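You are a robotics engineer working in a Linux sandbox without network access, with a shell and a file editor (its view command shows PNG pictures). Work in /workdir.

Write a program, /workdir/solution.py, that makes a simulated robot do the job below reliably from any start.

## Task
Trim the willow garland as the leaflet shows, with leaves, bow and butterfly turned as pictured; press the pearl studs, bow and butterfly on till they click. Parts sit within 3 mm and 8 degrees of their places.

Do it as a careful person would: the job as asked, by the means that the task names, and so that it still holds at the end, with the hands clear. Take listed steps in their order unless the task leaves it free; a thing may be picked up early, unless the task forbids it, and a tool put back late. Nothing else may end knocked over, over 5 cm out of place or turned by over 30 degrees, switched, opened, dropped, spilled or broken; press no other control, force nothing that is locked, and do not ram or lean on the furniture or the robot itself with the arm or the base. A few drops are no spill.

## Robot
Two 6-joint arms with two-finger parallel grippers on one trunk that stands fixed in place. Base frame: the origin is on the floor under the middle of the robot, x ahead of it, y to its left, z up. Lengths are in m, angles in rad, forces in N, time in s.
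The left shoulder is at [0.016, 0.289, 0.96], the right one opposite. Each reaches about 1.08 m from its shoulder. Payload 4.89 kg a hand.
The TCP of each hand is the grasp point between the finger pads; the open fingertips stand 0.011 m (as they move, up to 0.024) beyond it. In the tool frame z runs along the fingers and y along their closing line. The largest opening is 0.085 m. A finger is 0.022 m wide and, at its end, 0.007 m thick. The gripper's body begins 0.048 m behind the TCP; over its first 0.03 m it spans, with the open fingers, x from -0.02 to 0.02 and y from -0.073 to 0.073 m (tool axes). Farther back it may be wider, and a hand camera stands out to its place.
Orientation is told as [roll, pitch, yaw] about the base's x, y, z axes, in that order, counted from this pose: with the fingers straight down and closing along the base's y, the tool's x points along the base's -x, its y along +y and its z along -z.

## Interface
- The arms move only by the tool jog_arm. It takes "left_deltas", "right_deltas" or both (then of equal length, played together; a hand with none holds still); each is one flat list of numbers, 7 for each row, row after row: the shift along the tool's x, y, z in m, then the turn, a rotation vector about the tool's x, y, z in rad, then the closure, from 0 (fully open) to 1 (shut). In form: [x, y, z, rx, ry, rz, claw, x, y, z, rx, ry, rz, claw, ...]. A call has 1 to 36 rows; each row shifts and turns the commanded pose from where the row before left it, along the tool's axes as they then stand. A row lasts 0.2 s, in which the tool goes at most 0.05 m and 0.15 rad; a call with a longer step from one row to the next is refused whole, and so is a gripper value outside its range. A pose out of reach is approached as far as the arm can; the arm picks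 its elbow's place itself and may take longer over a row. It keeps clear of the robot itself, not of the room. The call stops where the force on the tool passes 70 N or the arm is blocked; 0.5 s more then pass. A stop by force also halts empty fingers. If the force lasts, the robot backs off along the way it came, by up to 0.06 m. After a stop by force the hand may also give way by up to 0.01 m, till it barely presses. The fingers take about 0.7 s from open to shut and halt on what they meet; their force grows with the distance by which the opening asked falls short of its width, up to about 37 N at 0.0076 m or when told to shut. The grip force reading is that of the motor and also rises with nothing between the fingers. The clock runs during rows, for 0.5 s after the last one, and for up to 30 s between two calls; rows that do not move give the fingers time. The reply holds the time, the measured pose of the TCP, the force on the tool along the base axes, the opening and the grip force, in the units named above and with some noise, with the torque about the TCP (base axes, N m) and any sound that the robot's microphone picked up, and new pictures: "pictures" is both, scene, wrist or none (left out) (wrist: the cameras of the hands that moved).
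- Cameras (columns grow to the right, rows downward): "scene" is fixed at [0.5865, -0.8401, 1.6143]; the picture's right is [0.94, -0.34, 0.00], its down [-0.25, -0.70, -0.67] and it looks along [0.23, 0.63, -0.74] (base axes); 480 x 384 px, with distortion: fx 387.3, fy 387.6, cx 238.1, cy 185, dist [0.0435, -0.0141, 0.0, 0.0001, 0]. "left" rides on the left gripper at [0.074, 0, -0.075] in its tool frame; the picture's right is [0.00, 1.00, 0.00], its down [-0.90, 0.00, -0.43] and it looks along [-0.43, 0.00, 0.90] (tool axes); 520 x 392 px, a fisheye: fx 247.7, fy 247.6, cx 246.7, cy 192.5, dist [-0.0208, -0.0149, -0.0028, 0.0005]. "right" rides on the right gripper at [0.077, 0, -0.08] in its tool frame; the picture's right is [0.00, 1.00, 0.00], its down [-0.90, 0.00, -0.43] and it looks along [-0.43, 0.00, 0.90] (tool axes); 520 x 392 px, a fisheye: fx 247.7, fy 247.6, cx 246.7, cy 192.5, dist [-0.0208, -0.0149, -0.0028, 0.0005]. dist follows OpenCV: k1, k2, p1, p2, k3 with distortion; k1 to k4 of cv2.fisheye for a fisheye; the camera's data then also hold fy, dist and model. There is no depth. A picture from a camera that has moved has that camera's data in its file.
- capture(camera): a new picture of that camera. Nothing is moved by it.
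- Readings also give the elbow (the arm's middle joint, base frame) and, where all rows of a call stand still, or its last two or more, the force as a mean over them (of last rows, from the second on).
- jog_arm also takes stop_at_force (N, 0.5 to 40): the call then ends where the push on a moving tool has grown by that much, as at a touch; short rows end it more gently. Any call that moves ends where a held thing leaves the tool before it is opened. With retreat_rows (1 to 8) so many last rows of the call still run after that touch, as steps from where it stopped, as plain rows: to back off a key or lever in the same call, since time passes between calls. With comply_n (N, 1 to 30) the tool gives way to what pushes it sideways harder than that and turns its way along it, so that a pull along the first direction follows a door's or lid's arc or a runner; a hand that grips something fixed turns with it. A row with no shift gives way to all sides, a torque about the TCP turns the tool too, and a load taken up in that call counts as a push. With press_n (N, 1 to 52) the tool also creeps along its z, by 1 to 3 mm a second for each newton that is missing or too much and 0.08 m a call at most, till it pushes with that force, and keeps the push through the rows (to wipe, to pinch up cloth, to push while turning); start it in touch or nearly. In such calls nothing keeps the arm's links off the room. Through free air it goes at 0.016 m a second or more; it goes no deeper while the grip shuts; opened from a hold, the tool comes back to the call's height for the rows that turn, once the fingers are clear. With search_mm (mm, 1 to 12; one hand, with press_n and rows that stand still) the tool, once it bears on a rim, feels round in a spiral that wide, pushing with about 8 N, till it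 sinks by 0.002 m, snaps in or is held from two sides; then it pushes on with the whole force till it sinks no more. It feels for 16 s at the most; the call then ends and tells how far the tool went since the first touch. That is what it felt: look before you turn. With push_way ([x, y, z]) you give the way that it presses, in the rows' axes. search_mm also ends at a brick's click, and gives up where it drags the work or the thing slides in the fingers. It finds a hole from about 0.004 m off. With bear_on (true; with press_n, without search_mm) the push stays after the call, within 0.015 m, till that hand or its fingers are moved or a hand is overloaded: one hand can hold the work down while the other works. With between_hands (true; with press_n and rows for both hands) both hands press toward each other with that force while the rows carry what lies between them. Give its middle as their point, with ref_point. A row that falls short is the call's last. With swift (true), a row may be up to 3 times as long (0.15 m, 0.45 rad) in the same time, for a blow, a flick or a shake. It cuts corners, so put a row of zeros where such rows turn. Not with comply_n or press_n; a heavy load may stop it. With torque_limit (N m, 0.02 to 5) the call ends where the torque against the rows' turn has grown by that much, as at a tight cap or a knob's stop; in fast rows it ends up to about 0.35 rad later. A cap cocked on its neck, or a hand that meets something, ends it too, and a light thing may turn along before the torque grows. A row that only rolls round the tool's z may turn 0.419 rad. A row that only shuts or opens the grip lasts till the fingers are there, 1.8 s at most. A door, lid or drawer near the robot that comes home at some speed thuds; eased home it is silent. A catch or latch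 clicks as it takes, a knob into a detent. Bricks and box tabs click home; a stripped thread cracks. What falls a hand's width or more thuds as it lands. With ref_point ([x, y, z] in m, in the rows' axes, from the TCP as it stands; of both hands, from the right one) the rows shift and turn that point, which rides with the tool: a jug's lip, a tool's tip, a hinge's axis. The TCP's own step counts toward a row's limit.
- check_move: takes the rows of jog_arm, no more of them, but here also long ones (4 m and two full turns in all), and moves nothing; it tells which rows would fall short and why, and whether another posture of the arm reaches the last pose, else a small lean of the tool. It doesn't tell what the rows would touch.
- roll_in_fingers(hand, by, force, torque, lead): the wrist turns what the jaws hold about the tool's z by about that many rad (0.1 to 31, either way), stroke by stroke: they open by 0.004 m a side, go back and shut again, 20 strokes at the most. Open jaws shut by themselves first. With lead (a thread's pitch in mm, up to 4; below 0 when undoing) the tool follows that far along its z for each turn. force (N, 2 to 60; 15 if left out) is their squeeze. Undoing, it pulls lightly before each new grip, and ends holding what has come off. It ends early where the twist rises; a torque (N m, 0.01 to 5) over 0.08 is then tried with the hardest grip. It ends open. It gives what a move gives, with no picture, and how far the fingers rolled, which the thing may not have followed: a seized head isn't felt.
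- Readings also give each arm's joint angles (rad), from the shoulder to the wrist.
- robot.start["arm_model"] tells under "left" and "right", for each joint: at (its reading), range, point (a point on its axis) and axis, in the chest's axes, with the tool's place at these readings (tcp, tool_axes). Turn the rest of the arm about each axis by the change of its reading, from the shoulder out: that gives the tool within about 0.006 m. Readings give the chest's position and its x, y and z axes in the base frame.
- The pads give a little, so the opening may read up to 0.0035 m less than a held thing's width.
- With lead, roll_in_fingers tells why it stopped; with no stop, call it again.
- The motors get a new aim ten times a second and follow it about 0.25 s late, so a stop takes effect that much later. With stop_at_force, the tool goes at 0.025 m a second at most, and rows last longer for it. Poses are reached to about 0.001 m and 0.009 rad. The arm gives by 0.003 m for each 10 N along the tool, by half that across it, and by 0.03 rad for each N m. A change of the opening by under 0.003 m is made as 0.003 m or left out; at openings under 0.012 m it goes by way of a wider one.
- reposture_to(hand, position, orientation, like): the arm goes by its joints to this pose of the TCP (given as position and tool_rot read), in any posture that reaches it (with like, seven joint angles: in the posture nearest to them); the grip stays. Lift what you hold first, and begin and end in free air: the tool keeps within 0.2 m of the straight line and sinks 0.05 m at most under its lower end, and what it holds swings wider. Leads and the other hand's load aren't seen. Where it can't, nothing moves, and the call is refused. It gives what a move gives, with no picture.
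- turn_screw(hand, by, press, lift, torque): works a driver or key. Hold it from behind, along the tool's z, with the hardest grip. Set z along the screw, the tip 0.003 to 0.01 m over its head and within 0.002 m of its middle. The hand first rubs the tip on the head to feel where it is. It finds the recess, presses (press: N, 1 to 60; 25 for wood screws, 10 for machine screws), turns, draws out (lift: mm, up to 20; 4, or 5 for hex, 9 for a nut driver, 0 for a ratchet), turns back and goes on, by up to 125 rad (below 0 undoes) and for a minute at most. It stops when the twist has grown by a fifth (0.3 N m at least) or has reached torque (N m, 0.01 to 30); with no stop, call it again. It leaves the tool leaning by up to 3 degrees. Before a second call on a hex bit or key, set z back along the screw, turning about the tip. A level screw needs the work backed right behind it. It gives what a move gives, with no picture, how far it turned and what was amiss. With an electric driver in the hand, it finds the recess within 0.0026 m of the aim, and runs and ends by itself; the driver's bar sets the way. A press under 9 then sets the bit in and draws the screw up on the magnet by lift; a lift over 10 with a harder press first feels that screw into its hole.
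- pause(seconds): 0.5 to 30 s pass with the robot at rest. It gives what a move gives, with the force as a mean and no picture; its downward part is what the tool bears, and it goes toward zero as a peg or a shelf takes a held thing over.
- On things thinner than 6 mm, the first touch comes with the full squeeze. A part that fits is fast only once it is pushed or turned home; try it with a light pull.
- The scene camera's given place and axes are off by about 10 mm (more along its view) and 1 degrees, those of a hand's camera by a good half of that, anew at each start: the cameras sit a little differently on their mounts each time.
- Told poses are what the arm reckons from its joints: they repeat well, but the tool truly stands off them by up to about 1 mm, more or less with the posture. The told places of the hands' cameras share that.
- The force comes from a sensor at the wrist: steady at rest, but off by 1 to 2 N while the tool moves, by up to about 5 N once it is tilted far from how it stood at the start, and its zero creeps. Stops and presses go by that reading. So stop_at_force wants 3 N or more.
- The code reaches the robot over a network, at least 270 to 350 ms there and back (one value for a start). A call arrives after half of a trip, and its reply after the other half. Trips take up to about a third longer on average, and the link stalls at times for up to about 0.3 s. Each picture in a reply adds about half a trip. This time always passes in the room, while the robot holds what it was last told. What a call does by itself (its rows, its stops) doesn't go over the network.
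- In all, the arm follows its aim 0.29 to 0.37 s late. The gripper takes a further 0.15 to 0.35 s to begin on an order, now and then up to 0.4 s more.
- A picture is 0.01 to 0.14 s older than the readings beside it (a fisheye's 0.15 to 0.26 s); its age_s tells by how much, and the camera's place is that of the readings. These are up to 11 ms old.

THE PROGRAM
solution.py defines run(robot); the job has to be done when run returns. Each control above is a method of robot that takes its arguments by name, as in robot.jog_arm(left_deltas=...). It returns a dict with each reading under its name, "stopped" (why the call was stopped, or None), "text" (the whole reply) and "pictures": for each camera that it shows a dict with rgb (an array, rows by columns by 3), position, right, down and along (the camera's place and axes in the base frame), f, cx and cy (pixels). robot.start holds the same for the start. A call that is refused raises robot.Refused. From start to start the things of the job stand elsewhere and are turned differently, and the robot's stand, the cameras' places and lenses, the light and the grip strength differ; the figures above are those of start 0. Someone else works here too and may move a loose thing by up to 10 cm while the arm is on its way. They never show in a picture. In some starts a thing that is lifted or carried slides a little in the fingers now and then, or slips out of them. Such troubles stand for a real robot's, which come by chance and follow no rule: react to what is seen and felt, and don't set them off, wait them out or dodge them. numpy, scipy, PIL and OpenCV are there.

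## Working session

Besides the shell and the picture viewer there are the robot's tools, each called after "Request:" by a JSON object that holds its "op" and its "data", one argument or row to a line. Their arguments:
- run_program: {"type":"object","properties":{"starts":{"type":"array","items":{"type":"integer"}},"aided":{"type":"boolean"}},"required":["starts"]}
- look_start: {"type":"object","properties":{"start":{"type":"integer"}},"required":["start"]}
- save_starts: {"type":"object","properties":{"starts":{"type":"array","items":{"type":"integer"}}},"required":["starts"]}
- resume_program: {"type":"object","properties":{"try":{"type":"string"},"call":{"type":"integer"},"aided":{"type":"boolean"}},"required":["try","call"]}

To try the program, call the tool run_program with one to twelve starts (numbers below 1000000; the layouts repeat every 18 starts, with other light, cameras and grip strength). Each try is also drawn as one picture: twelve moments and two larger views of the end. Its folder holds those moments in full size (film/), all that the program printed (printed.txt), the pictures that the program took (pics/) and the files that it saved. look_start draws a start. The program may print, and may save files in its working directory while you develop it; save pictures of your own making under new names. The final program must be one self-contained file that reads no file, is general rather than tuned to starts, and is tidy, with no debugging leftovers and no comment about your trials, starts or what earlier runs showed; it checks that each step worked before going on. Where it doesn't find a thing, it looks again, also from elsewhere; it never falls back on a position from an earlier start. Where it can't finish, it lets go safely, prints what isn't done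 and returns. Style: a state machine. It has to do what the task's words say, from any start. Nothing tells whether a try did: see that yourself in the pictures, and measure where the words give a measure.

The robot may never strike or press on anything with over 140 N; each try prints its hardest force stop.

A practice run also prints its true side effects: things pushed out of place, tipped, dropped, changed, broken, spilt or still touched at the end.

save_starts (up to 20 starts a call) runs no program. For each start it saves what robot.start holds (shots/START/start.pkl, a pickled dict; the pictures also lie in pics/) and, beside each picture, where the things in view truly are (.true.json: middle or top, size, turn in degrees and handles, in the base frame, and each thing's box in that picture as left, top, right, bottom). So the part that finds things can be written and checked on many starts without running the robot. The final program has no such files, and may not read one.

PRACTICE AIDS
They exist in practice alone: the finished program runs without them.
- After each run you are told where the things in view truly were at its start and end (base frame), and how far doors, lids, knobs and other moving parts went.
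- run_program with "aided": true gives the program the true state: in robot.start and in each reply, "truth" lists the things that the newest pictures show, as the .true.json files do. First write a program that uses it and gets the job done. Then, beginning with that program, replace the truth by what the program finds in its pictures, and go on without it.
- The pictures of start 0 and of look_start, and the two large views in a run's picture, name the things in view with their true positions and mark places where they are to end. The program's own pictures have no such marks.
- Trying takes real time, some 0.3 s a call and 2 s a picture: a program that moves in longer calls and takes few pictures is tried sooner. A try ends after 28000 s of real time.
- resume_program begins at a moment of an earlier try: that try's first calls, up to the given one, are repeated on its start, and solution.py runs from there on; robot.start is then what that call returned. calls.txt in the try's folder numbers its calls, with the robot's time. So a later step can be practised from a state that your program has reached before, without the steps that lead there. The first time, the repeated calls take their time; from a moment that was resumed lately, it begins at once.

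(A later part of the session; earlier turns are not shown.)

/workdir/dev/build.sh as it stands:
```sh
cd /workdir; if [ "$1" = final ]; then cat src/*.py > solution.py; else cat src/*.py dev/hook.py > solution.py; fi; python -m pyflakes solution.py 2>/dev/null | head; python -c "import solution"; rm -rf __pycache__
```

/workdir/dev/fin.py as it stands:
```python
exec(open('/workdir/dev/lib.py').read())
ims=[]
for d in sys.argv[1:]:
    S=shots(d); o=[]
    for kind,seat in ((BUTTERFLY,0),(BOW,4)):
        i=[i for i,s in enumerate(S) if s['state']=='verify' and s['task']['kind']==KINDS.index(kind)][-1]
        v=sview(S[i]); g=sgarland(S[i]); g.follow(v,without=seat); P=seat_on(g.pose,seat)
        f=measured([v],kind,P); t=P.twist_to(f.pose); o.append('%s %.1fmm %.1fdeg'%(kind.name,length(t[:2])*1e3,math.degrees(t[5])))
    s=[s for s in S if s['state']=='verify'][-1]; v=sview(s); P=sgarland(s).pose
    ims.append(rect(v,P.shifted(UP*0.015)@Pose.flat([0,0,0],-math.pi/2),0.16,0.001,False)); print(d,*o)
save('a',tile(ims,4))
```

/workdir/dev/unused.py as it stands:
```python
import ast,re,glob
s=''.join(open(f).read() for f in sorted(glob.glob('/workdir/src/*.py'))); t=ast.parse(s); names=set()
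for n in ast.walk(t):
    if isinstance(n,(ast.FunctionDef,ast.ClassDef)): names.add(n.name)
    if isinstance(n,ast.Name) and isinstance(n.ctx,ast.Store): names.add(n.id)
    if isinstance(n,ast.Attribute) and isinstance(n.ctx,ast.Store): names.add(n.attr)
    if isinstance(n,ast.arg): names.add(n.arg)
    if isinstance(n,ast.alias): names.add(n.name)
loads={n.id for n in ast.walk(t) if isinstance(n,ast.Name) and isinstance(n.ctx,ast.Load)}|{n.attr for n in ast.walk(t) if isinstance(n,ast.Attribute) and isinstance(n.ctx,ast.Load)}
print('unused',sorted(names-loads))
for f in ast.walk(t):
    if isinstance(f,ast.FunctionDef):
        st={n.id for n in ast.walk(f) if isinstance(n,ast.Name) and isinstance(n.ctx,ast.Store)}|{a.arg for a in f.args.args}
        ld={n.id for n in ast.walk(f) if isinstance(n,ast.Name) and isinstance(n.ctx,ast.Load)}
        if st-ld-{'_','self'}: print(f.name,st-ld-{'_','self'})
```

```bash
cd /workdir; for s in 113 107 118; do echo == $s; grep -n "ring True\|ring False" runs/021_start$s/trace.txt | awk -F'[(,)]' '{if ($2*$2+$3*$3>2.2) print}' ; awk '/@@ TURN/{f=1} f' runs/021_start$s/trace.txt | grep  "@@\|ALIGN\|leaf[0-9]\|touch" | cut -c1-170 | awk '/leaf[0-9]/{printf "%s ", $0; next} {print}' | sed 's/  */ /g'; done; python dev/fin.py 021_start113 021_start107 021_start118
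```

```text
== 113
213:     s73 ring True 4 (0.0,1.7) 0.2deg
395:     s107 ring True 5 (0.2,2.2) 0.3deg
433:     s114 ring True 6 (-3.0,4.9) 2.0deg
@@ TURN 5 -26 right 40.5 180
 leaf7 0.97 1.2deg @@ TURN 7 -15 right 40.5 0
 leaf1 0.97 1.3deg @@ TURN 1 -23 right -40.5 0
 leaf1 0.93 -22.6deg leaf3 0.92 0.3deg leaf5 0.91 -31.3deg leaf7 0.96 -15.6deg == ALIGN right leaf pair seat 5 offset 40.5 yaw 180 tilt 0 cost 0.6
 leaf1 0.94 -22.5deg leaf3 0.92 0.0deg leaf5 0.95 2.4deg leaf7 0.95 -15.6deg == ALIGN right leaf pair seat 7 offset 40.5 yaw 0 tilt 0 cost 0.8
 leaf1 0.94 -22.3deg leaf3 0.91 -0.0deg leaf5 0.95 2.3deg leaf7 0.95 0.8deg == ALIGN right leaf pair seat 1 offset 40.5 yaw 0 tilt 8 cost 1.8
 leaf1 0.96 -0.5deg leaf3 0.92 -0.0deg leaf5 0.95 2.4deg leaf7 0.95 1.0deg leaf5 0.97 2.1deg @@ TURN 5 11 right 40.5 180
 leaf1 0.97 -0.7deg @@ TURN 1 15 right -40.5 0
 leaf7 0.96 1.1deg @@ TURN 7 16 right 40.5 0
 leaf1 0.96 17.4deg leaf3 0.93 0.1deg leaf5 0.96 14.7deg leaf7 0.96 18.3deg == ALIGN right leaf pair seat 7 offset 40.5 yaw 0 tilt 0 cost 0.7
 leaf1 0.97 17.4deg leaf3 0.93 -0.1deg leaf5 0.93 14.6deg leaf7 0.95 -1.0deg == ALIGN right leaf pair seat 5 offset 40.5 yaw 180 tilt 0 cost 0.7
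 leaf1 0.96 17.5deg leaf3 0.92 -0.1deg leaf5 0.96 -3.8deg leaf7 0.95 -0.8deg == ALIGN right leaf pair seat 1 offset -40.5 yaw 0 tilt 0 cost 1.3
 leaf1 0.96 -4.0deg leaf3 0.93 0.0deg leaf5 0.96 -3.8deg leaf7 0.96 -0.9deg == 107
123:     s56 ring True 5 (1.5,-0.8) -0.0deg
194:     s72 ring True 5 (-1.6,0.8) 0.2deg
310:     s96 ring True 5 (1.5,-1.0) -0.2deg
355:     s104 ring True 5 (-1.4,0.9) 0.2deg
367:     s105 ring True 4 (-1.7,1.9) 0.2deg
401:     s112 ring True 4 (1.4,-1.6) -0.3deg
461:     s123 ring True 8 (-1.8,0.9) 0.1deg
472:     s125 ring True 8 (1.8,-1.5) -0.1deg
494:     s129 ring True 6 (-0.8,1.6) 0.9deg
527:     s135 ring True 8 (-1.4,1.0) 0.1deg
@@ TURN 3 23 left 40.5 180
 leaf5 0.96 0.2deg @@ TURN 5 18 right 40.5 180
 leaf1 0.97 0.6deg @@ TURN 1 21 left 40.5 0
 leaf1 0.91 19.8deg leaf3 0.88 22.2deg leaf5 0.94 22.1deg leaf7 0.97 -0.1deg == ALIGN left leaf pair seat 3 offset 40.5 yaw 180 tilt 0 cost 0.6
 leaf1 0.94 20.0deg leaf3 0.95 -1.7deg leaf5 0.94 22.5deg leaf7 0.97 0.1deg == ALIGN right leaf pair seat 5 offset 40.5 yaw 180 tilt 0 cost 0.8
 leaf1 0.95 19.4deg leaf3 0.95 -1.7deg leaf5 0.97 3.2deg leaf7 0.97 0.0deg == ALIGN left leaf pair seat 1 offset 40.5 yaw 0 tilt 0 cost 1.4
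 leaf1 0.95 -3.1deg leaf3 0.94 -1.5deg leaf5 0.96 3.0deg leaf7 0.97 -0.3deg leaf7 0.97 -0.1deg @@ TURN 7 17 right -40.5 0
 leaf3 0.97 -1.7deg @@ TURN 3 10 left 40.5 180
 leaf1 0.96 -3.1deg @@ TURN 1 -20 left -40.5 0
 leaf1 0.95 -19.2deg leaf3 0.92 10.3deg leaf5 0.95 2.9deg leaf7 0.93 24.5deg == ALIGN left leaf pair seat 3 offset 40.5 yaw 180 tilt 0 cost 0.5
 leaf1 0.96 -19.4deg leaf3 0.96 -2.1deg leaf5 0.96 3.0deg leaf7 0.93 24.2deg == ALIGN left leaf pair seat 1 offset 40.5 yaw 0 tilt 8 cost 2.0
 leaf1 0.95 1.0deg leaf3 0.93 -2.1deg leaf5 0.96 3.0deg leaf7 0.96 24.7deg == ALIGN right leaf pair seat 7 offset 40.5 yaw 0 tilt 8 cost 2.1
 leaf1 0.95 0.8deg leaf3 0.94 -2.5deg leaf5 0.97 3.2deg leaf7 0.96 0.1deg == 118
102:     s61 ring True 5 (-0.1,2.0) -0.1deg
170:     s77 ring True 5 (0.4,-1.7) 0.3deg
310:     s104 ring True 5 (-1.2,1.2) -0.4deg
389:     s119 ring True 4 (1.1,-1.1) 0.2deg
@@ TURN 5 15 right 40.5 180
 leaf3 0.90 0.1deg @@ TURN 3 26 left 40.5 180
 leaf7 0.96 -0.3deg @@ TURN 7 15 right -40.5 0
 leaf1 0.96 -0.6deg leaf3 0.85 19.6deg leaf5 0.93 19.1deg leaf7 0.96 16.5deg == ALIGN left leaf pair seat 3 offset 40.5 yaw 180 tilt 0 cost 0.6
 leaf1 0.95 -0.3deg leaf3 0.92 4.4deg leaf5 0.93 19.2deg leaf7 0.94 16.1deg == ALIGN right leaf pair seat 5 offset 40.5 yaw 180 tilt 0 cost 0.8
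 leaf1 0.96 -0.6deg leaf3 0.87 4.2deg leaf5 0.95 2.6deg leaf7 0.94 16.3deg == ALIGN right leaf pair seat 7 offset 40.5 yaw 0 tilt 8 cost 1.7
 leaf1 0.95 -0.6deg leaf3 0.86 4.5deg leaf5 0.96 2.6deg leaf7 0.97 3.4deg leaf7 0.97 4.1deg @@ TURN 7 -24 right -40.5 0
 leaf5 0.97 2.5deg @@ TURN 5 -8 right 40.5 180
 leaf1 0.96 -0.1deg @@ TURN 1 -22 left 40.5 0
 leaf1 0.92 -26.4deg leaf3 0.93 4.4deg leaf5 0.96 -4.7deg leaf7 0.94 -28.3deg == ALIGN left leaf pair seat 1 offset 40.5 yaw 0 tilt 0 cost 1.0
 leaf1 0.95 0.8deg leaf3 0.90 4.4deg leaf5 0.96 -4.5deg leaf7 0.96 -28.8deg == ALIGN right leaf pair seat 7 offset 40.5 yaw 0 tilt 8 cost 1.8
 leaf1 0.96 0.6deg leaf3 0.88 4.3deg leaf5 0.96 -4.4deg leaf7 0.95 -2.0deg 021_start113 butterfly 0.4mm -1.0deg bow 0.1mm 0.6deg
021_start107 butterfly 0.2mm 0.9deg bow 0.1mm -0.8deg
021_start118 butterfly 0.2mm 0.9deg bow 0.1mm 0.1deg
```

```bash
cd /workdir; sed -n 385,436p runs/021_start113/trace.txt | cut -c1-200
```

```text
  judge
  choose
== 805s left bow (812.9,176.5) seat 4 yaw 230 tilt 0 spin 0  cost 0.4
     s105 fit 0.95 (-0.2,0.5) 0.2deg
  descend
     #304 {'stop_at_force': 5.0} z35.1 w31.5 F [0.0, -0.0, 1.0] 
     s106 fit 0.93 (-0.1,-0.4) -0.0deg
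  close
  carry
     s107 hand 0.96 x-1.0 z2.7 p-0.1 y0.3
     s107 ring True 5 (0.2,2.2) 0.3deg
  thread
     #310 {'stop_at_force': 4.0} h9.5 (0.3,0.1) w19.6 F [0.0, -0.0, 1.0] touch
     #311 {'press_n': 8} h2.9 (0.4,0.0) w19.6 F [-0.0, -2.0, 7.0] 
  seat
     #312 {'press_n': 5} h3.0 (0.5,-0.1) w19.6 F [-1.0, -0.0, 5.0] 
     #313 {'press_n': 16} h2.8 (0.6,-0.3) w19.6 F [-1.0, 0.0, 16.0] 
     #314 {'press_n': 4} h2.9 (0.5,-0.1) w19.6 F [-1.0, 0.0, 6.0] 
     #315 {'press_n': 25} h1.6 (0.0,-0.1) w19.6 F [-7.0, 2.0, 24.0]  heard: snap
     #316 {'press_n': 4} h1.6 (0.1,0.2) w19.6 F [-2.0, -1.0, 5.0] 
  verify
     s108 ring True 4 (0.5,0.3) -0.3deg
     s108 fit 0.93 (-0.1,0.0) 0.6deg
  judge
  choose
  inspect
     s110 ring True 6 (0.5,-0.6) 0.1deg
     s110 ring True 7 (-0.6,0.3) 0.0deg
     leaf1 0.97 1.3deg
     leaf3 0.95 0.1deg
     leaf5 0.96 0.7deg
     leaf7 0.97 0.4deg
  finish
     s112 ring True 6 (0.2,-0.1) -0.1deg
     s112 ring True 7 (-0.1,-0.1) 0.1deg
     leaf5 0.97 0.9deg
@@ TURN 5 -26 right 40.5 180
     #325 {'stop_at_force': 5.0} z59.1 w35.5 F [1.0, -0.0, 1.0] 
     #327 {'torque_limit': 0.3} z59.7 w23.6 F [1.0, 0.0, -1.0] 
     leaf7 0.97 1.2deg
@@ TURN 7 -15 right 40.5 0
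     #331 {'stop_at_force': 5.0} z58.4 w35.5 F [-1.0, -0.0, 0.0] 
     #333 {'torque_limit': 0.3} z58.3 w23.6 F [0.0, -0.0, 0.0] 
     leaf1 0.97 1.3deg
@@ TURN 1 -23 right -40.5 0
     #337 {'stop_at_force': 5.0} z58.1 w35.5 F [-0.0, -0.0, -0.0] 
     #339 {'torque_limit': 0.3} z57.8 w23.2 F [1.0, -1.0, 0.0] 
  inspect
     s114 ring True 6 (-3.0,4.9) 2.0deg
     s114 ring True 8 (-0.2,-0.3) -0.1deg
     leaf1 0.93 -22.6deg
     leaf3 0.92 0.3deg
```

```bash
cd /workdir; python dev/unused.py; cat src/a_geom.py; sed -n 308,345p src/e_see.py
```

```text
unused ['_', '__call__', '__init__', '__matmul__', 'numpy']
paint {'colour'}
"""Trims a willow garland as its leaflet shows.

The hand cameras are first calibrated on the ring's pegs. Parts are found by fitting shape models to
the pictures. Each part is then taken, measured in the fingers, lowered over its peg by touch, pressed
till it clicks if it is a snap part, and checked from above. The class Job at the end is the state machine.
"""
import collections
import copy
import dataclasses
import functools
import itertools
import math
import re
from dataclasses import dataclass

import cv2
import numpy as np
from scipy.optimize import least_squares, linear_sum_assignment
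from scipy.spatial.transform import Rotation

MM = 0.001
UP = np.array([0.0, 0.0, 1.0])
FINGERS_DOWN = np.diag([-1.0, 1.0, -1.0])


# ---------------------------------------------------------------- geometry

def turn(vector):
    """The rotation matrix of a rotation vector."""
    return cv2.Rodrigues(np.asarray(vector, float))[0]


def turn_vector(matrix):
    return Rotation.from_matrix(matrix).as_rotvec()


def wrap(angle, period=2 * math.pi):
    return (angle + period / 2) % period - period / 2


def heading(angle):
    return np.array([math.cos(angle), math.sin(angle), 0.0])


def length(vector):
    return float(np.linalg.norm(vector))


def unit(vector):
    return vector / np.linalg.norm(vector, axis=-1, keepdims=True)


@dataclass
class Pose:
    """A frame: its origin p and its axes, the columns of R."""
    p: np.ndarray
    R: np.ndarray

    @staticmethod
    def flat(p, yaw=0.0):
        return Pose(np.array(p, float), turn(UP * yaw))

    def __matmul__(self, other):
        return Pose(self.p + self.R @ other.p, self.R @ other.R)

    def inverse(self):
        return Pose(-self.R.T @ self.p, self.R.T)

    def place(self, points):
        return np.asarray(points, float) @ self.R.T + self.p

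    def local(self, points):
        return (np.asarray(points, float) - self.p) @ self.R

    def shifted(self, shift):
        return Pose(self.p + shift, self.R)

    def at_height(self, z):
        return Pose(np.r_[self.p[:2], z], self.R)

    def moved(self, twist):
        """Shifted by twist[:3] and turned about its own origin by twist[3:]."""
        return Pose(self.p + twist[:3], turn(twist[3:]) @ self.R)

    def twist_to(self, other):
        return np.r_[other.p - self.p, turn_vector(other.R @ self.R.T)]

    @property
    def yaw(self):
        return math.atan2(self.R[1, 0] - self.R[0, 1], self.R[0, 0] + self.R[1, 1])

    @property
    def lean(self):
        return math.acos(min(1.0, max(-1.0, self.R[2, 2])))


# ---------------------------------------------------------------- cameras

class Lens:
    """Maps between pixels and rays in a camera's own axes."""

    def __init__(self, picture):
        self.focal = np.array([picture["f"], picture.get("fy", picture["f"])], float)
        self.middle = np.array([picture["cx"], picture["cy"]], float)
        self.fisheye = picture.get("model") == "fisheye"
        self.dist = np.r_[picture.get("dist", []), np.zeros(5)]
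        self.height, self.width = picture["rgb"].shape[:2]
        self.widest = 1.08 if self.fisheye else 0.9
        grid = np.dstack(np.meshgrid(np.arange(self.width), np.arange(self.height)))
        self.rays = self.ray(grid).astype(np.float32)
        self.usable = self.rays[..., 2] > math.cos(self.widest)

    def radius(self, angle):
        k = self.dist
        if self.fisheye:
            s = angle * angle
            return angle * (1 + s * (k[0] + s * (k[1] + s * (k[2] + s * k[3]))))
        s = np.tan(angle) ** 2
        return np.tan(angle) * (1 + s * (k[0] + s * (k[1] + s * k[4])))

    def ray(self, pixels):
        offset = (pixels - self.middle) / self.focal
        radius = np.maximum(np.linalg.norm(offset, axis=-1, keepdims=True), 1e-9)
        angles = np.linspace(0.0, 1.3, 1000)
        angle = np.interp(radius, self.radius(angles), angles)
        return np.concatenate([offset * np.sin(angle) / radius, np.cos(angle)], axis=-1)

    def project(self, points):
        across = np.maximum(np.hypot(points[..., 0], points[..., 1]), 1e-12)
        angle = np.minimum(np.arctan2(across, points[..., 2]), 1.3)
        return self.middle + self.focal * points[..., :2] * (self.radius(angle) / across)[..., None]

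    def shows(self, points, border=0):
        u, v = np.moveaxis(self.project(points), -1, 0)
        return ((unit(points)[..., 2] > math.cos(self.widest - border / self.focal[0]))
                & (u > border) & (u < self.width - 1 - border)
                & (v > border) & (v < self.height - 1 - border))


def white_balance(rgb):
    """The gains that take out the colour cast which a picture's greys show."""
    pixels = np.asarray(rgb, np.float32)[::4, ::4, :3].reshape(-1, 3)
    low, high = pixels.min(axis=1), pixels.max(axis=1)
    greys = pixels[(high - low < 0.22 * high) & (low > 50) & (high < 245)]
    cast = np.median(greys / greys[:, 1:2], axis=0) if len(greys) > 200 else np.ones(3)
    return (np.array([0.99, 1.0, 1.03]) / cast).astype(np.float32)


class View:
    """A picture with its camera's place; mount corrects the place that the robot tells."""

    def __init__(self, picture, lens, mount=None, gains=1.0):
        self.rgb = np.asarray(picture["rgb"], np.float32)[..., :3] * gains
        self.lens = lens
        axes = np.array([picture["right"], picture["down"], picture["along"]], float).T
        self.told = Pose(np.array(picture["position"], float), Rotation.from_matrix(axes).as_matrix())
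        self.camera = self.told @ mount if mount else self.told
        self.hidden = ~lens.usable
        self.tints = {}

    def project(self, points):
        return self.lens.project(self.camera.local(points))

    def meet(self, pixels, height):
        """Where the pixels' rays meet a level plane."""
        rays = self.lens.ray(np.asarray(pixels, float)) @ self.camera.R.T
        return self.camera.p + rays * (height - self.camera.p[2]) / np.minimum(rays[..., 2:], -1e-3)

    def shows(self, points, border=0):
        """Which points are in the picture with nothing known in front of them."""
        local = self.camera.local(points)
        u, v = np.moveaxis(np.round(self.lens.project(local)).astype(int), -1, 0)
        return self.lens.shows(local, border) & ~self.hidden[v % self.lens.height, u % self.lens.width]

    def hide(self, bodies, margin):
        """Marks the pixels that some convex bodies cover, each given by its corners."""
        mask = np.zeros(self.hidden.shape, np.uint8)
        for corners in bodies:
            cv2.fillConvexPoly(mask, cv2.convexHull(np.round(self.project(corners)).astype(np.int32)), 1)
        self.hidden = self.hidden | (cv2.dilate(mask, np.ones((2 * margin + 1,) * 2, np.uint8)) > 0)

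    def without(self, bodies, margin):
        """A copy with some bodies hidden."""
        view = copy.copy(self)
        view.hide(bodies, margin)
        return view

    def tinted(self, tint):
        if tint not in self.tints:
            self.tints[tint] = tint(self.rgb)
        return self.tints[tint]


def hue_tint(hue, spread, least):
    """A function that tells from 0 to 1 how far each pixel has a hue (degrees) and a least saturation."""
    def tint(rgb):
        h, s, v = cv2.split(cv2.cvtColor(rgb, cv2.COLOR_RGB2HSV))
        return (np.clip(3 - 3 * np.abs(wrap(h - hue, 360)) / spread, 0, 1)
                * np.clip((s - least) / 0.1, 0, 1) * np.clip((v - 20) / 20, 0, 1))
    return tint


def paleness(rgb):
    """From 0 where a pixel is coloured or dark to 1 where it is white or light grey."""
    _, s, v = cv2.split(cv2.cvtColor(rgb, cv2.COLOR_RGB2HSV))
    return np.clip((0.24 - s) / 0.1, 0, 1) * np.clip((v - 70) / 40, 0, 1)


def lightness(rgb):
    return 120 * np.log(rgb.min(axis=2) / 40 + 1)


def white_knobs(rgb):
    """How far each pixel is pale and lighter than the ground; long light strips count as ground."""
    level, slant = cv2.GaussianBlur(lightness(rgb), (0, 0), 0.8), np.eye(37, dtype=np.uint8)
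    lines = (np.ones((1, 51), np.uint8), np.ones((51, 1), np.uint8), slant, slant[::-1].copy())
    ground = np.max([cv2.morphologyEx(level, cv2.MORPH_OPEN, line) for line in lines], axis=0)
    return np.tanh((level - ground) / 10) * paleness(rgb)


def eyelets(rgb):
    """How far each pixel is a small dark spot in something pale."""
    kernel = cv2.getStructuringElement(cv2.MORPH_ELLIPSE, (11, 11))
    depth = cv2.morphologyEx(lightness(rgb), cv2.MORPH_BLACKHAT, kernel)
    return 3 * np.tanh(depth / 35) * cv2.morphologyEx(paleness(rgb), cv2.MORPH_CLOSE, kernel)


def whiteness(rgb):
    return 1.5 * (rgb.min(axis=2) / 255) ** 3


def true_colour(rgb):
    return rgb


def covered(views, kind, seat, garland):
    """A part that lies under others on its seat, with its yaw measured by what sticks out."""
    place = garland.place_for(kind, seat)
    others = bodies_of([*garland.things(garland.stacks, seat), *garland.over(kind, seat)])
    views = [view.without(others, 1) for view in views]
    patches = [Patch(view, kind.model, place) for view in views]
    start = max((Pose.flat(place.p, place.yaw + wrap(yaw, math.radians(kind.period))) for yaw in yaws_of(kind)),
                key=lambda pose: sum(patch.likeness(pose) for patch in patches))
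    return measured(views, kind, start, (5,))


def parts_in(view, kinds, garland):
    """The parts of some kinds that seem to stand on the table in a view."""
    plan, parts = Plan(view, garland.table + 6 * MM), []
    for kind, look in ((kind, look) for kind in kinds for look in kind.looks):
        for x, y, _ in plan.spots(view.tinted(look.model.tint), kind.model.radius):
            point = np.array([x, y, garland.table])
            if garland.distance(point) < -5 * MM:
                continue
            found = recognised(view, look, Pose.flat(point), 0.6 * kind.model.radius + 6 * MM)
            part = found and dataclasses.replace(found, kind=kind)
            if part and garland.distance(part.pose.p) > 0 and not any(map(part.matches, parts)):
                parts.append(part)
    return parts


def standing(views, kinds, garland):
    """The upright parts on which two views agree, best first."""
    sightings, parts = [part for view in views for part in parts_in(view, kinds, garland)], []
    for part in sorted(sightings, key=lambda part: -part.likeness):
        twins = sorted(twin.likeness for twin in sightings if part.matches(twin))
        if len(twins) > 1 and not any(part.matches(other, 12 * MM) for other in parts):
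            parts.append(Part(part.kind, part.pose, twins[-2]))
    return sorted(parts, key=lambda part: -part.likeness)
```

```bash
cd /workdir; cat src/b_fit.py; cp -r src dev/src_022; sh dev/build.sh final; wc solution.py
```

```text
# ---------------------------------------------------------------- shape models

class Outline:
    """A flat figure, as a table of signed distances in mm; figures are functions of x and y."""
    HALF, STEP = 60.0, 0.25

    def __init__(self, *figures):
        axis = np.arange(-self.HALF, self.HALF + self.STEP, self.STEP, dtype=np.float32)
        x, y = np.meshgrid(axis, axis)
        self.table = np.min([figure(x, y) for figure in figures], axis=0).astype(np.float32)
        self.radius = float(np.hypot(x, y)[self.table < self.STEP].max())

    def __call__(self, x, y):
        return cv2.remap(self.table, (x + self.HALF) / self.STEP, (y + self.HALF) / self.STEP,
                         cv2.INTER_LINEAR, borderMode=cv2.BORDER_REPLICATE)


def disc(radius, out=0.0, degrees=0.0):
    cx, cy, _ = out * heading(math.radians(degrees))
    return lambda x, y: np.hypot(x - cx, y - cy) - radius


def rosette(count, radius, out, degrees=0.0):
    return [disc(radius, out, degrees + 360 * k / count) for k in range(count)]


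def polygon(corners, degrees=0.0):
    corners = np.array(corners, float) @ turn(UP * math.radians(degrees))[:2, :2].T

    def distance(x, y):
        nearest, inside = np.full(x.shape, np.inf), np.zeros(x.shape, bool)
        for (ax, ay), (bx, by) in zip(corners, np.roll(corners, 1, axis=0)):
            ex, ey, px, py = bx - ax, by - ay, x - ax, y - ay
            along = np.clip((px * ex + py * ey) / (ex * ex + ey * ey), 0, 1)
            nearest = np.minimum(nearest, np.hypot(px - along * ex, py - along * ey))
            inside ^= ((ay > y) != (by > y)) & ((px * ey - py * ex) * ey < 0)
        return np.where(inside, -nearest, nearest)
    return distance


def wings(*circles):
    """The hull of some circles (x, y, radius) and its mirror image in the x axis."""
    rim = np.array([np.array([x, y]) + radius * heading(k * math.pi / 16)[:2]
                    for x, y, radius in circles for k in range(32)], np.float32)
    hull = cv2.convexHull(rim)[:, 0]
    return [polygon(hull), polygon(hull * [1, -1])]


def mirrored(half):
    """The corners of a figure that is symmetric about the x axis, from those on one side."""
    return list(half) + [(x, -y) for x, y in reversed(half) if y]


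@dataclass
class Layer:
    """An upright prism from low to high (mm), with named faces; a number as outline is a circle's radius."""
    outline: object
    low: float
    high: float
    top: str
    side: str = None

    @property
    def radius(self):
        return self.outline.radius if isinstance(self.outline, Outline) else self.outline

    def corners(self):
        """The corners (m) of a convex body that encloses it closely."""
        rim = self.radius * np.array([heading(k * math.pi / 8)[:2] for k in range(16)])
        if isinstance(self.outline, Outline):
            inside = np.argwhere(self.outline.table < Outline.STEP)[:, ::-1] * Outline.STEP - Outline.HALF
            rim = inside[np.argmax(inside @ rim.T, axis=0)]
        return MM * np.array([[x, y, z] for z in (self.low, self.high) for x, y in rim])

    def gap(self, x, y):
        return self.outline(x, y) if isinstance(self.outline, Outline) else np.hypot(x, y) - self.outline

    def distances(self, eye, run_x, run_y):
        """How far each ray passes outside the whole prism, and outside its top face."""
        def at(z):
            return eye[0] + run_x * (z - eye[2]), eye[1] + run_y * (z - eye[2])

        if isinstance(self.outline, Outline):
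            count = 1 + math.ceil((self.high - self.low) / 1.3)
            cuts = [self.outline(*at(z)) for z in np.linspace(self.high, self.low, count).tolist()]
            return np.min(cuts, axis=0), cuts[0]
        closest = eye[2] - (eye[0] * run_x + eye[1] * run_y) / (run_x ** 2 + run_y ** 2 + 1e-9)
        return (np.hypot(*at(np.clip(closest, self.low, self.high))) - self.outline,
                np.hypot(*at(self.high)) - self.outline)


class Model:
    """A thing as a stack of layers, lowest first.

    colours gives each face's colour, the ground's first. The thing is sought in pictures by a tint,
    in which its faces have the given shades; a face with no shade is left out of the comparison.
    """

    def __init__(self, *layers, tint=true_colour, shades=None, **colours):
        self.layers, self.tint, self.colours, self.given_shades = layers, tint, colours, shades
        self.faces = list(colours)
        shades = colours if shades is None else {"ground": 0, **shades}
        self.shades = np.array([shades.get(face, 0) for face in self.faces], np.float32)
        self.telling = np.array([face in shades for face in self.faces], np.float32)
        self.height = max(layer.high for layer in layers) * MM
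        self.radius = max(layer.radius for layer in layers) * MM
        self.hull = MM * np.array([layer.radius * heading(k * math.pi / 8) + z * UP
                                   for layer in layers for z in (layer.low, layer.high) for k in range(16)])

    def upside_down(self):
        """The thing turned on its face; layers with no thickness count as holes right through it."""
        top = self.height / MM
        solids = [dataclasses.replace(layer, low=top - layer.high, high=top - layer.low)
                  for layer in reversed(self.layers) if layer.high > layer.low]
        holes = [dataclasses.replace(layer, low=top, high=top) for layer in self.layers if layer.high == layer.low]
        return Model(*solids, *holes, tint=self.tint, shades=self.given_shades, **self.colours)

    def footprint(self):
        """Points spread over its underside."""
        x, y = np.mgrid[-45:46:3, -45:46:3].astype(np.float32)
        inside = np.min([layer.gap(x, y) for layer in self.layers], axis=0) < 0
        return MM * np.dstack([x, y, 0 * x])[inside]

    def cover(self, camera, rays, focal):
        """For each face, the share of each pixel that it covers; camera is in the thing's frame."""
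        rays = rays @ camera.R.T.astype(np.float32)
        steep = np.copysign(np.maximum(np.abs(rays[..., 2]), 0.02), rays[..., 2])
        run_x, run_y = rays[..., 0] / steep, rays[..., 1] / steep
        eye = (camera.p / MM).tolist()
        pixel = 1.25 * length(eye) / focal
        shares = np.zeros((len(self.faces),) + rays.shape[:2], np.float32)
        shares[0] = 1.0
        for layer in self.layers:
            whole, top = (np.clip(0.5 - d / pixel, 0, 1) for d in layer.distances(eye, run_x, run_y))
            shares *= 1 - whole
            shares[self.faces.index(layer.top)] += top
            shares[self.faces.index(layer.side or layer.top)] += whole - top
        return shares


# ---------------------------------------------------------------- fitting a model to pictures

def blurred(image, sigma):
    return cv2.GaussianBlur(image, (0, 0), sigma, borderType=cv2.BORDER_REPLICATE)


def correlation(first, second):
    first, second = ((values - values.mean(axis=0)).ravel() for values in (first, second))
    return float(first @ second / (length(first) * length(second) + 1e-6))


class Patch:
    """The pixels round a thing in one view, compared with a drawing of its model."""

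    def __init__(self, view, model, pose, blur=0.0, margin=7):
        self.view, self.model = view, model
        corners = view.project(pose.place(model.hull))
        size = np.array([view.lens.width, view.lens.height])
        margin += 3 * blur
        u0, v0 = np.clip(corners.min(axis=0) - margin, 0, size - 8).astype(int)
        u1, v1 = np.clip(corners.max(axis=0) + margin, [u0 + 8, v0 + 8], size).astype(int)
        self.window = (slice(v0, v1), slice(u0, u1))
        self.rays = view.lens.rays[self.window]
        self.seen = (~view.hidden[self.window]).astype(np.float32)
        self.rgb = blurred(view.rgb[self.window], blur) if blur else view.rgb[self.window]
        self.softness = math.hypot(0.65, blur)
        self.reach = 3.0 + 2.0 * blur
        self.trust = self.seen

    def draw(self, pose):
        shares = self.model.cover(pose.inverse() @ self.view.camera, self.rays, float(self.view.lens.focal[0]))
        return np.array([blurred(share, self.softness) for share in shares])

    def paint(self, shares):
        """Each face's colour at each pixel, taken from where the face shows nearby."""
        colours = []
        for share in shares:
            weight = share ** 6 * self.trust
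            sums = np.dstack([self.rgb * weight[..., None], weight])
            sums = (blurred(sums, self.reach) + 0.01 * cv2.blur(sums, (31, 31))
                    + 0.002 * sums.mean(axis=(0, 1)))
            colours.append(sums[..., :3] / (sums[..., 3:] + 1e-12))
        colours = np.array(colours)
        for _ in range(2):
            miss = self.rgb - np.einsum("kvu,kvuc->vuc", shares, colours)
            for share, colour in zip(shares, colours):
                weight = share * self.trust
                sums = blurred(np.dstack([miss * weight[..., None], weight]), 1.5 * self.reach)
                colour += sums[..., :3] / (sums[..., 3:] + 0.01)
        return colours

    def equations(self, pose, twists):
        """The normal equations for a step along the twists."""
        shares = self.draw(pose)
        colours = self.paint(shares)
        miss = self.rgb - np.einsum("kvu,kvuc->vuc", shares, colours)
        slopes = np.array([np.einsum("kvu,kvuc->vuc", self.draw(pose.moved(twist)) - shares, colours)
                           for twist in twists]).reshape(len(twists), -1)
        edges = (shares.max(axis=0) < 0.95) * self.seen
        size = np.square(miss).sum(axis=2)
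        noise = max(float(np.median(size[edges > 0])) if edges.any() else 0.0, 12.0)
        self.trust = self.seen / (1 + size / (8 * noise))
        weighted = slopes * np.repeat(self.trust.ravel(), 3) / noise
        return weighted @ slopes.T, weighted @ miss.ravel()

    def sketch(self, pose):
        """The model's shades, and the pixels on it and just round it by which it is told."""
        shares = self.draw(pose)
        near = cv2.dilate(1 - shares[0], cv2.getStructuringElement(cv2.MORPH_ELLIPSE, (13, 13))) > 0.5
        telling = np.tensordot(shares, self.model.telling, (0, 0)) > 0.8
        return np.tensordot(shares, self.model.shades, (0, 0)), near & telling

    def likeness(self, pose):
        """The correlation of the picture's tint with the model's shades."""
        drawn, near = self.sketch(pose)
        near &= self.seen > 0
        if near.sum() < 30:
            return 0.0
        return correlation(drawn[near], self.view.tinted(self.model.tint)[self.window][near])

    def inner_likeness(self, pose):
        """The correlation of the picture's lightness with the model's, within its outline."""
        shares = self.draw(pose)
        inside = (shares[0] < 0.02) & (self.seen > 0)
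        if inside.sum() < 30:
            return 0.0
        drawn = np.tensordot(shares, np.array(list(self.model.colours.values()), np.float32), (0, 0))
        return correlation(drawn[inside].sum(axis=1), self.rgb[inside].sum(axis=1))

    def outline_share(self, pose):
        """The share of the model's outline along which the picture has an edge."""
        normal = np.array(np.gradient(self.draw(pose)[0])) * self.seen
        size = np.hypot(*normal)
        slope = np.array(np.gradient(np.log(self.rgb + 25), axis=(0, 1)))
        across = np.linalg.norm(np.einsum("dvu,dvuc->vuc", normal, slope), axis=2)
        return float((size * np.tanh(across / (0.15 * size + 1e-6))).sum() / (size.sum() + 1e-6))


SHIFT, TURN = 0.1 * MM, 0.004
AXES = np.diag([SHIFT] * 3 + [TURN] * 3)


def fit(views, model, pose, twists, slack=None, blurs=(2.0, 0.0)):
    """Moves pose along the twists till the model matches the views.

    slack tells for each twist, in multiples of it, how far the start pose may be off.
    Returns the pose and the last patches.
    """
    twists = np.array(twists)
    stiffness = np.diag(1 / np.square(np.full(len(twists), 100.0) if slack is None else np.array(slack, float)))
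    gone = np.zeros(len(twists))
    for blur in blurs:
        patches = [Patch(view, model, pose.moved(gone @ twists), blur) for view in views]
        for _ in range(10):
            terms = [patch.equations(pose.moved(gone @ twists), twists) for patch in patches]
            normal = 0.05 * sum(term[0] for term in terms) + stiffness
            step = np.linalg.solve(normal, 0.05 * sum(term[1] for term in terms) - stiffness @ gone)
            step *= min(1.3, (8 + 8 * blur) / max(np.abs(step).max(), 1e-9))
            gone += step
            if np.abs(step).max() < 0.15 + 0.4 * blur:
                break
    return pose.moved(gone @ twists), patches


def across_sight(view, point):
    """Two twists that shift a point across the camera's line of sight."""
    sight = unit(point - view.camera.p)
    first = unit(np.cross(sight, view.camera.R[:, 1]))
    return [np.r_[SHIFT * way, 0, 0, 0] for way in (first, np.cross(sight, first))]


def seek(view, model, pose, reach):
    """Slides a drawing of the thing up to reach pixels about; returns the best likeness and pose."""
    patch = Patch(view, model, pose)
    drawn, near = patch.sketch(pose)
    if near.sum() < 30:
        return 0.0, pose
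    rows, columns = patch.window
    padded = cv2.copyMakeBorder(view.tinted(model.tint), *[reach] * 4, cv2.BORDER_REPLICATE)
    field = padded[rows.start:rows.stop + 2 * reach, columns.start:columns.stop + 2 * reach]
    field, drawn, mask = np.atleast_3d(field), np.atleast_3d(drawn), np.atleast_3d(near).astype(np.float32)
    drawn = (drawn - drawn[near].mean(axis=0)) * mask
    product, spread = 0.0, 0.001 * mask.sum()
    for channel in range(drawn.shape[2]):
        seen = field[..., channel] - field[..., channel].mean()
        product += cv2.matchTemplate(seen, drawn[..., channel], cv2.TM_CCORR)
        spread += (cv2.matchTemplate(seen * seen, mask, cv2.TM_CCORR)
                   - cv2.matchTemplate(seen, mask, cv2.TM_CCORR) ** 2 / mask.sum())
    _, likeness, _, best = cv2.minMaxLoc(product / (np.sqrt(np.abs(spread)) * length(drawn) + 1e-6))
    return likeness, Pose(view.meet(view.project(pose.p) + best - reach, pose.p[2]), pose.R)
  2217  12711 108487 solution.py
```

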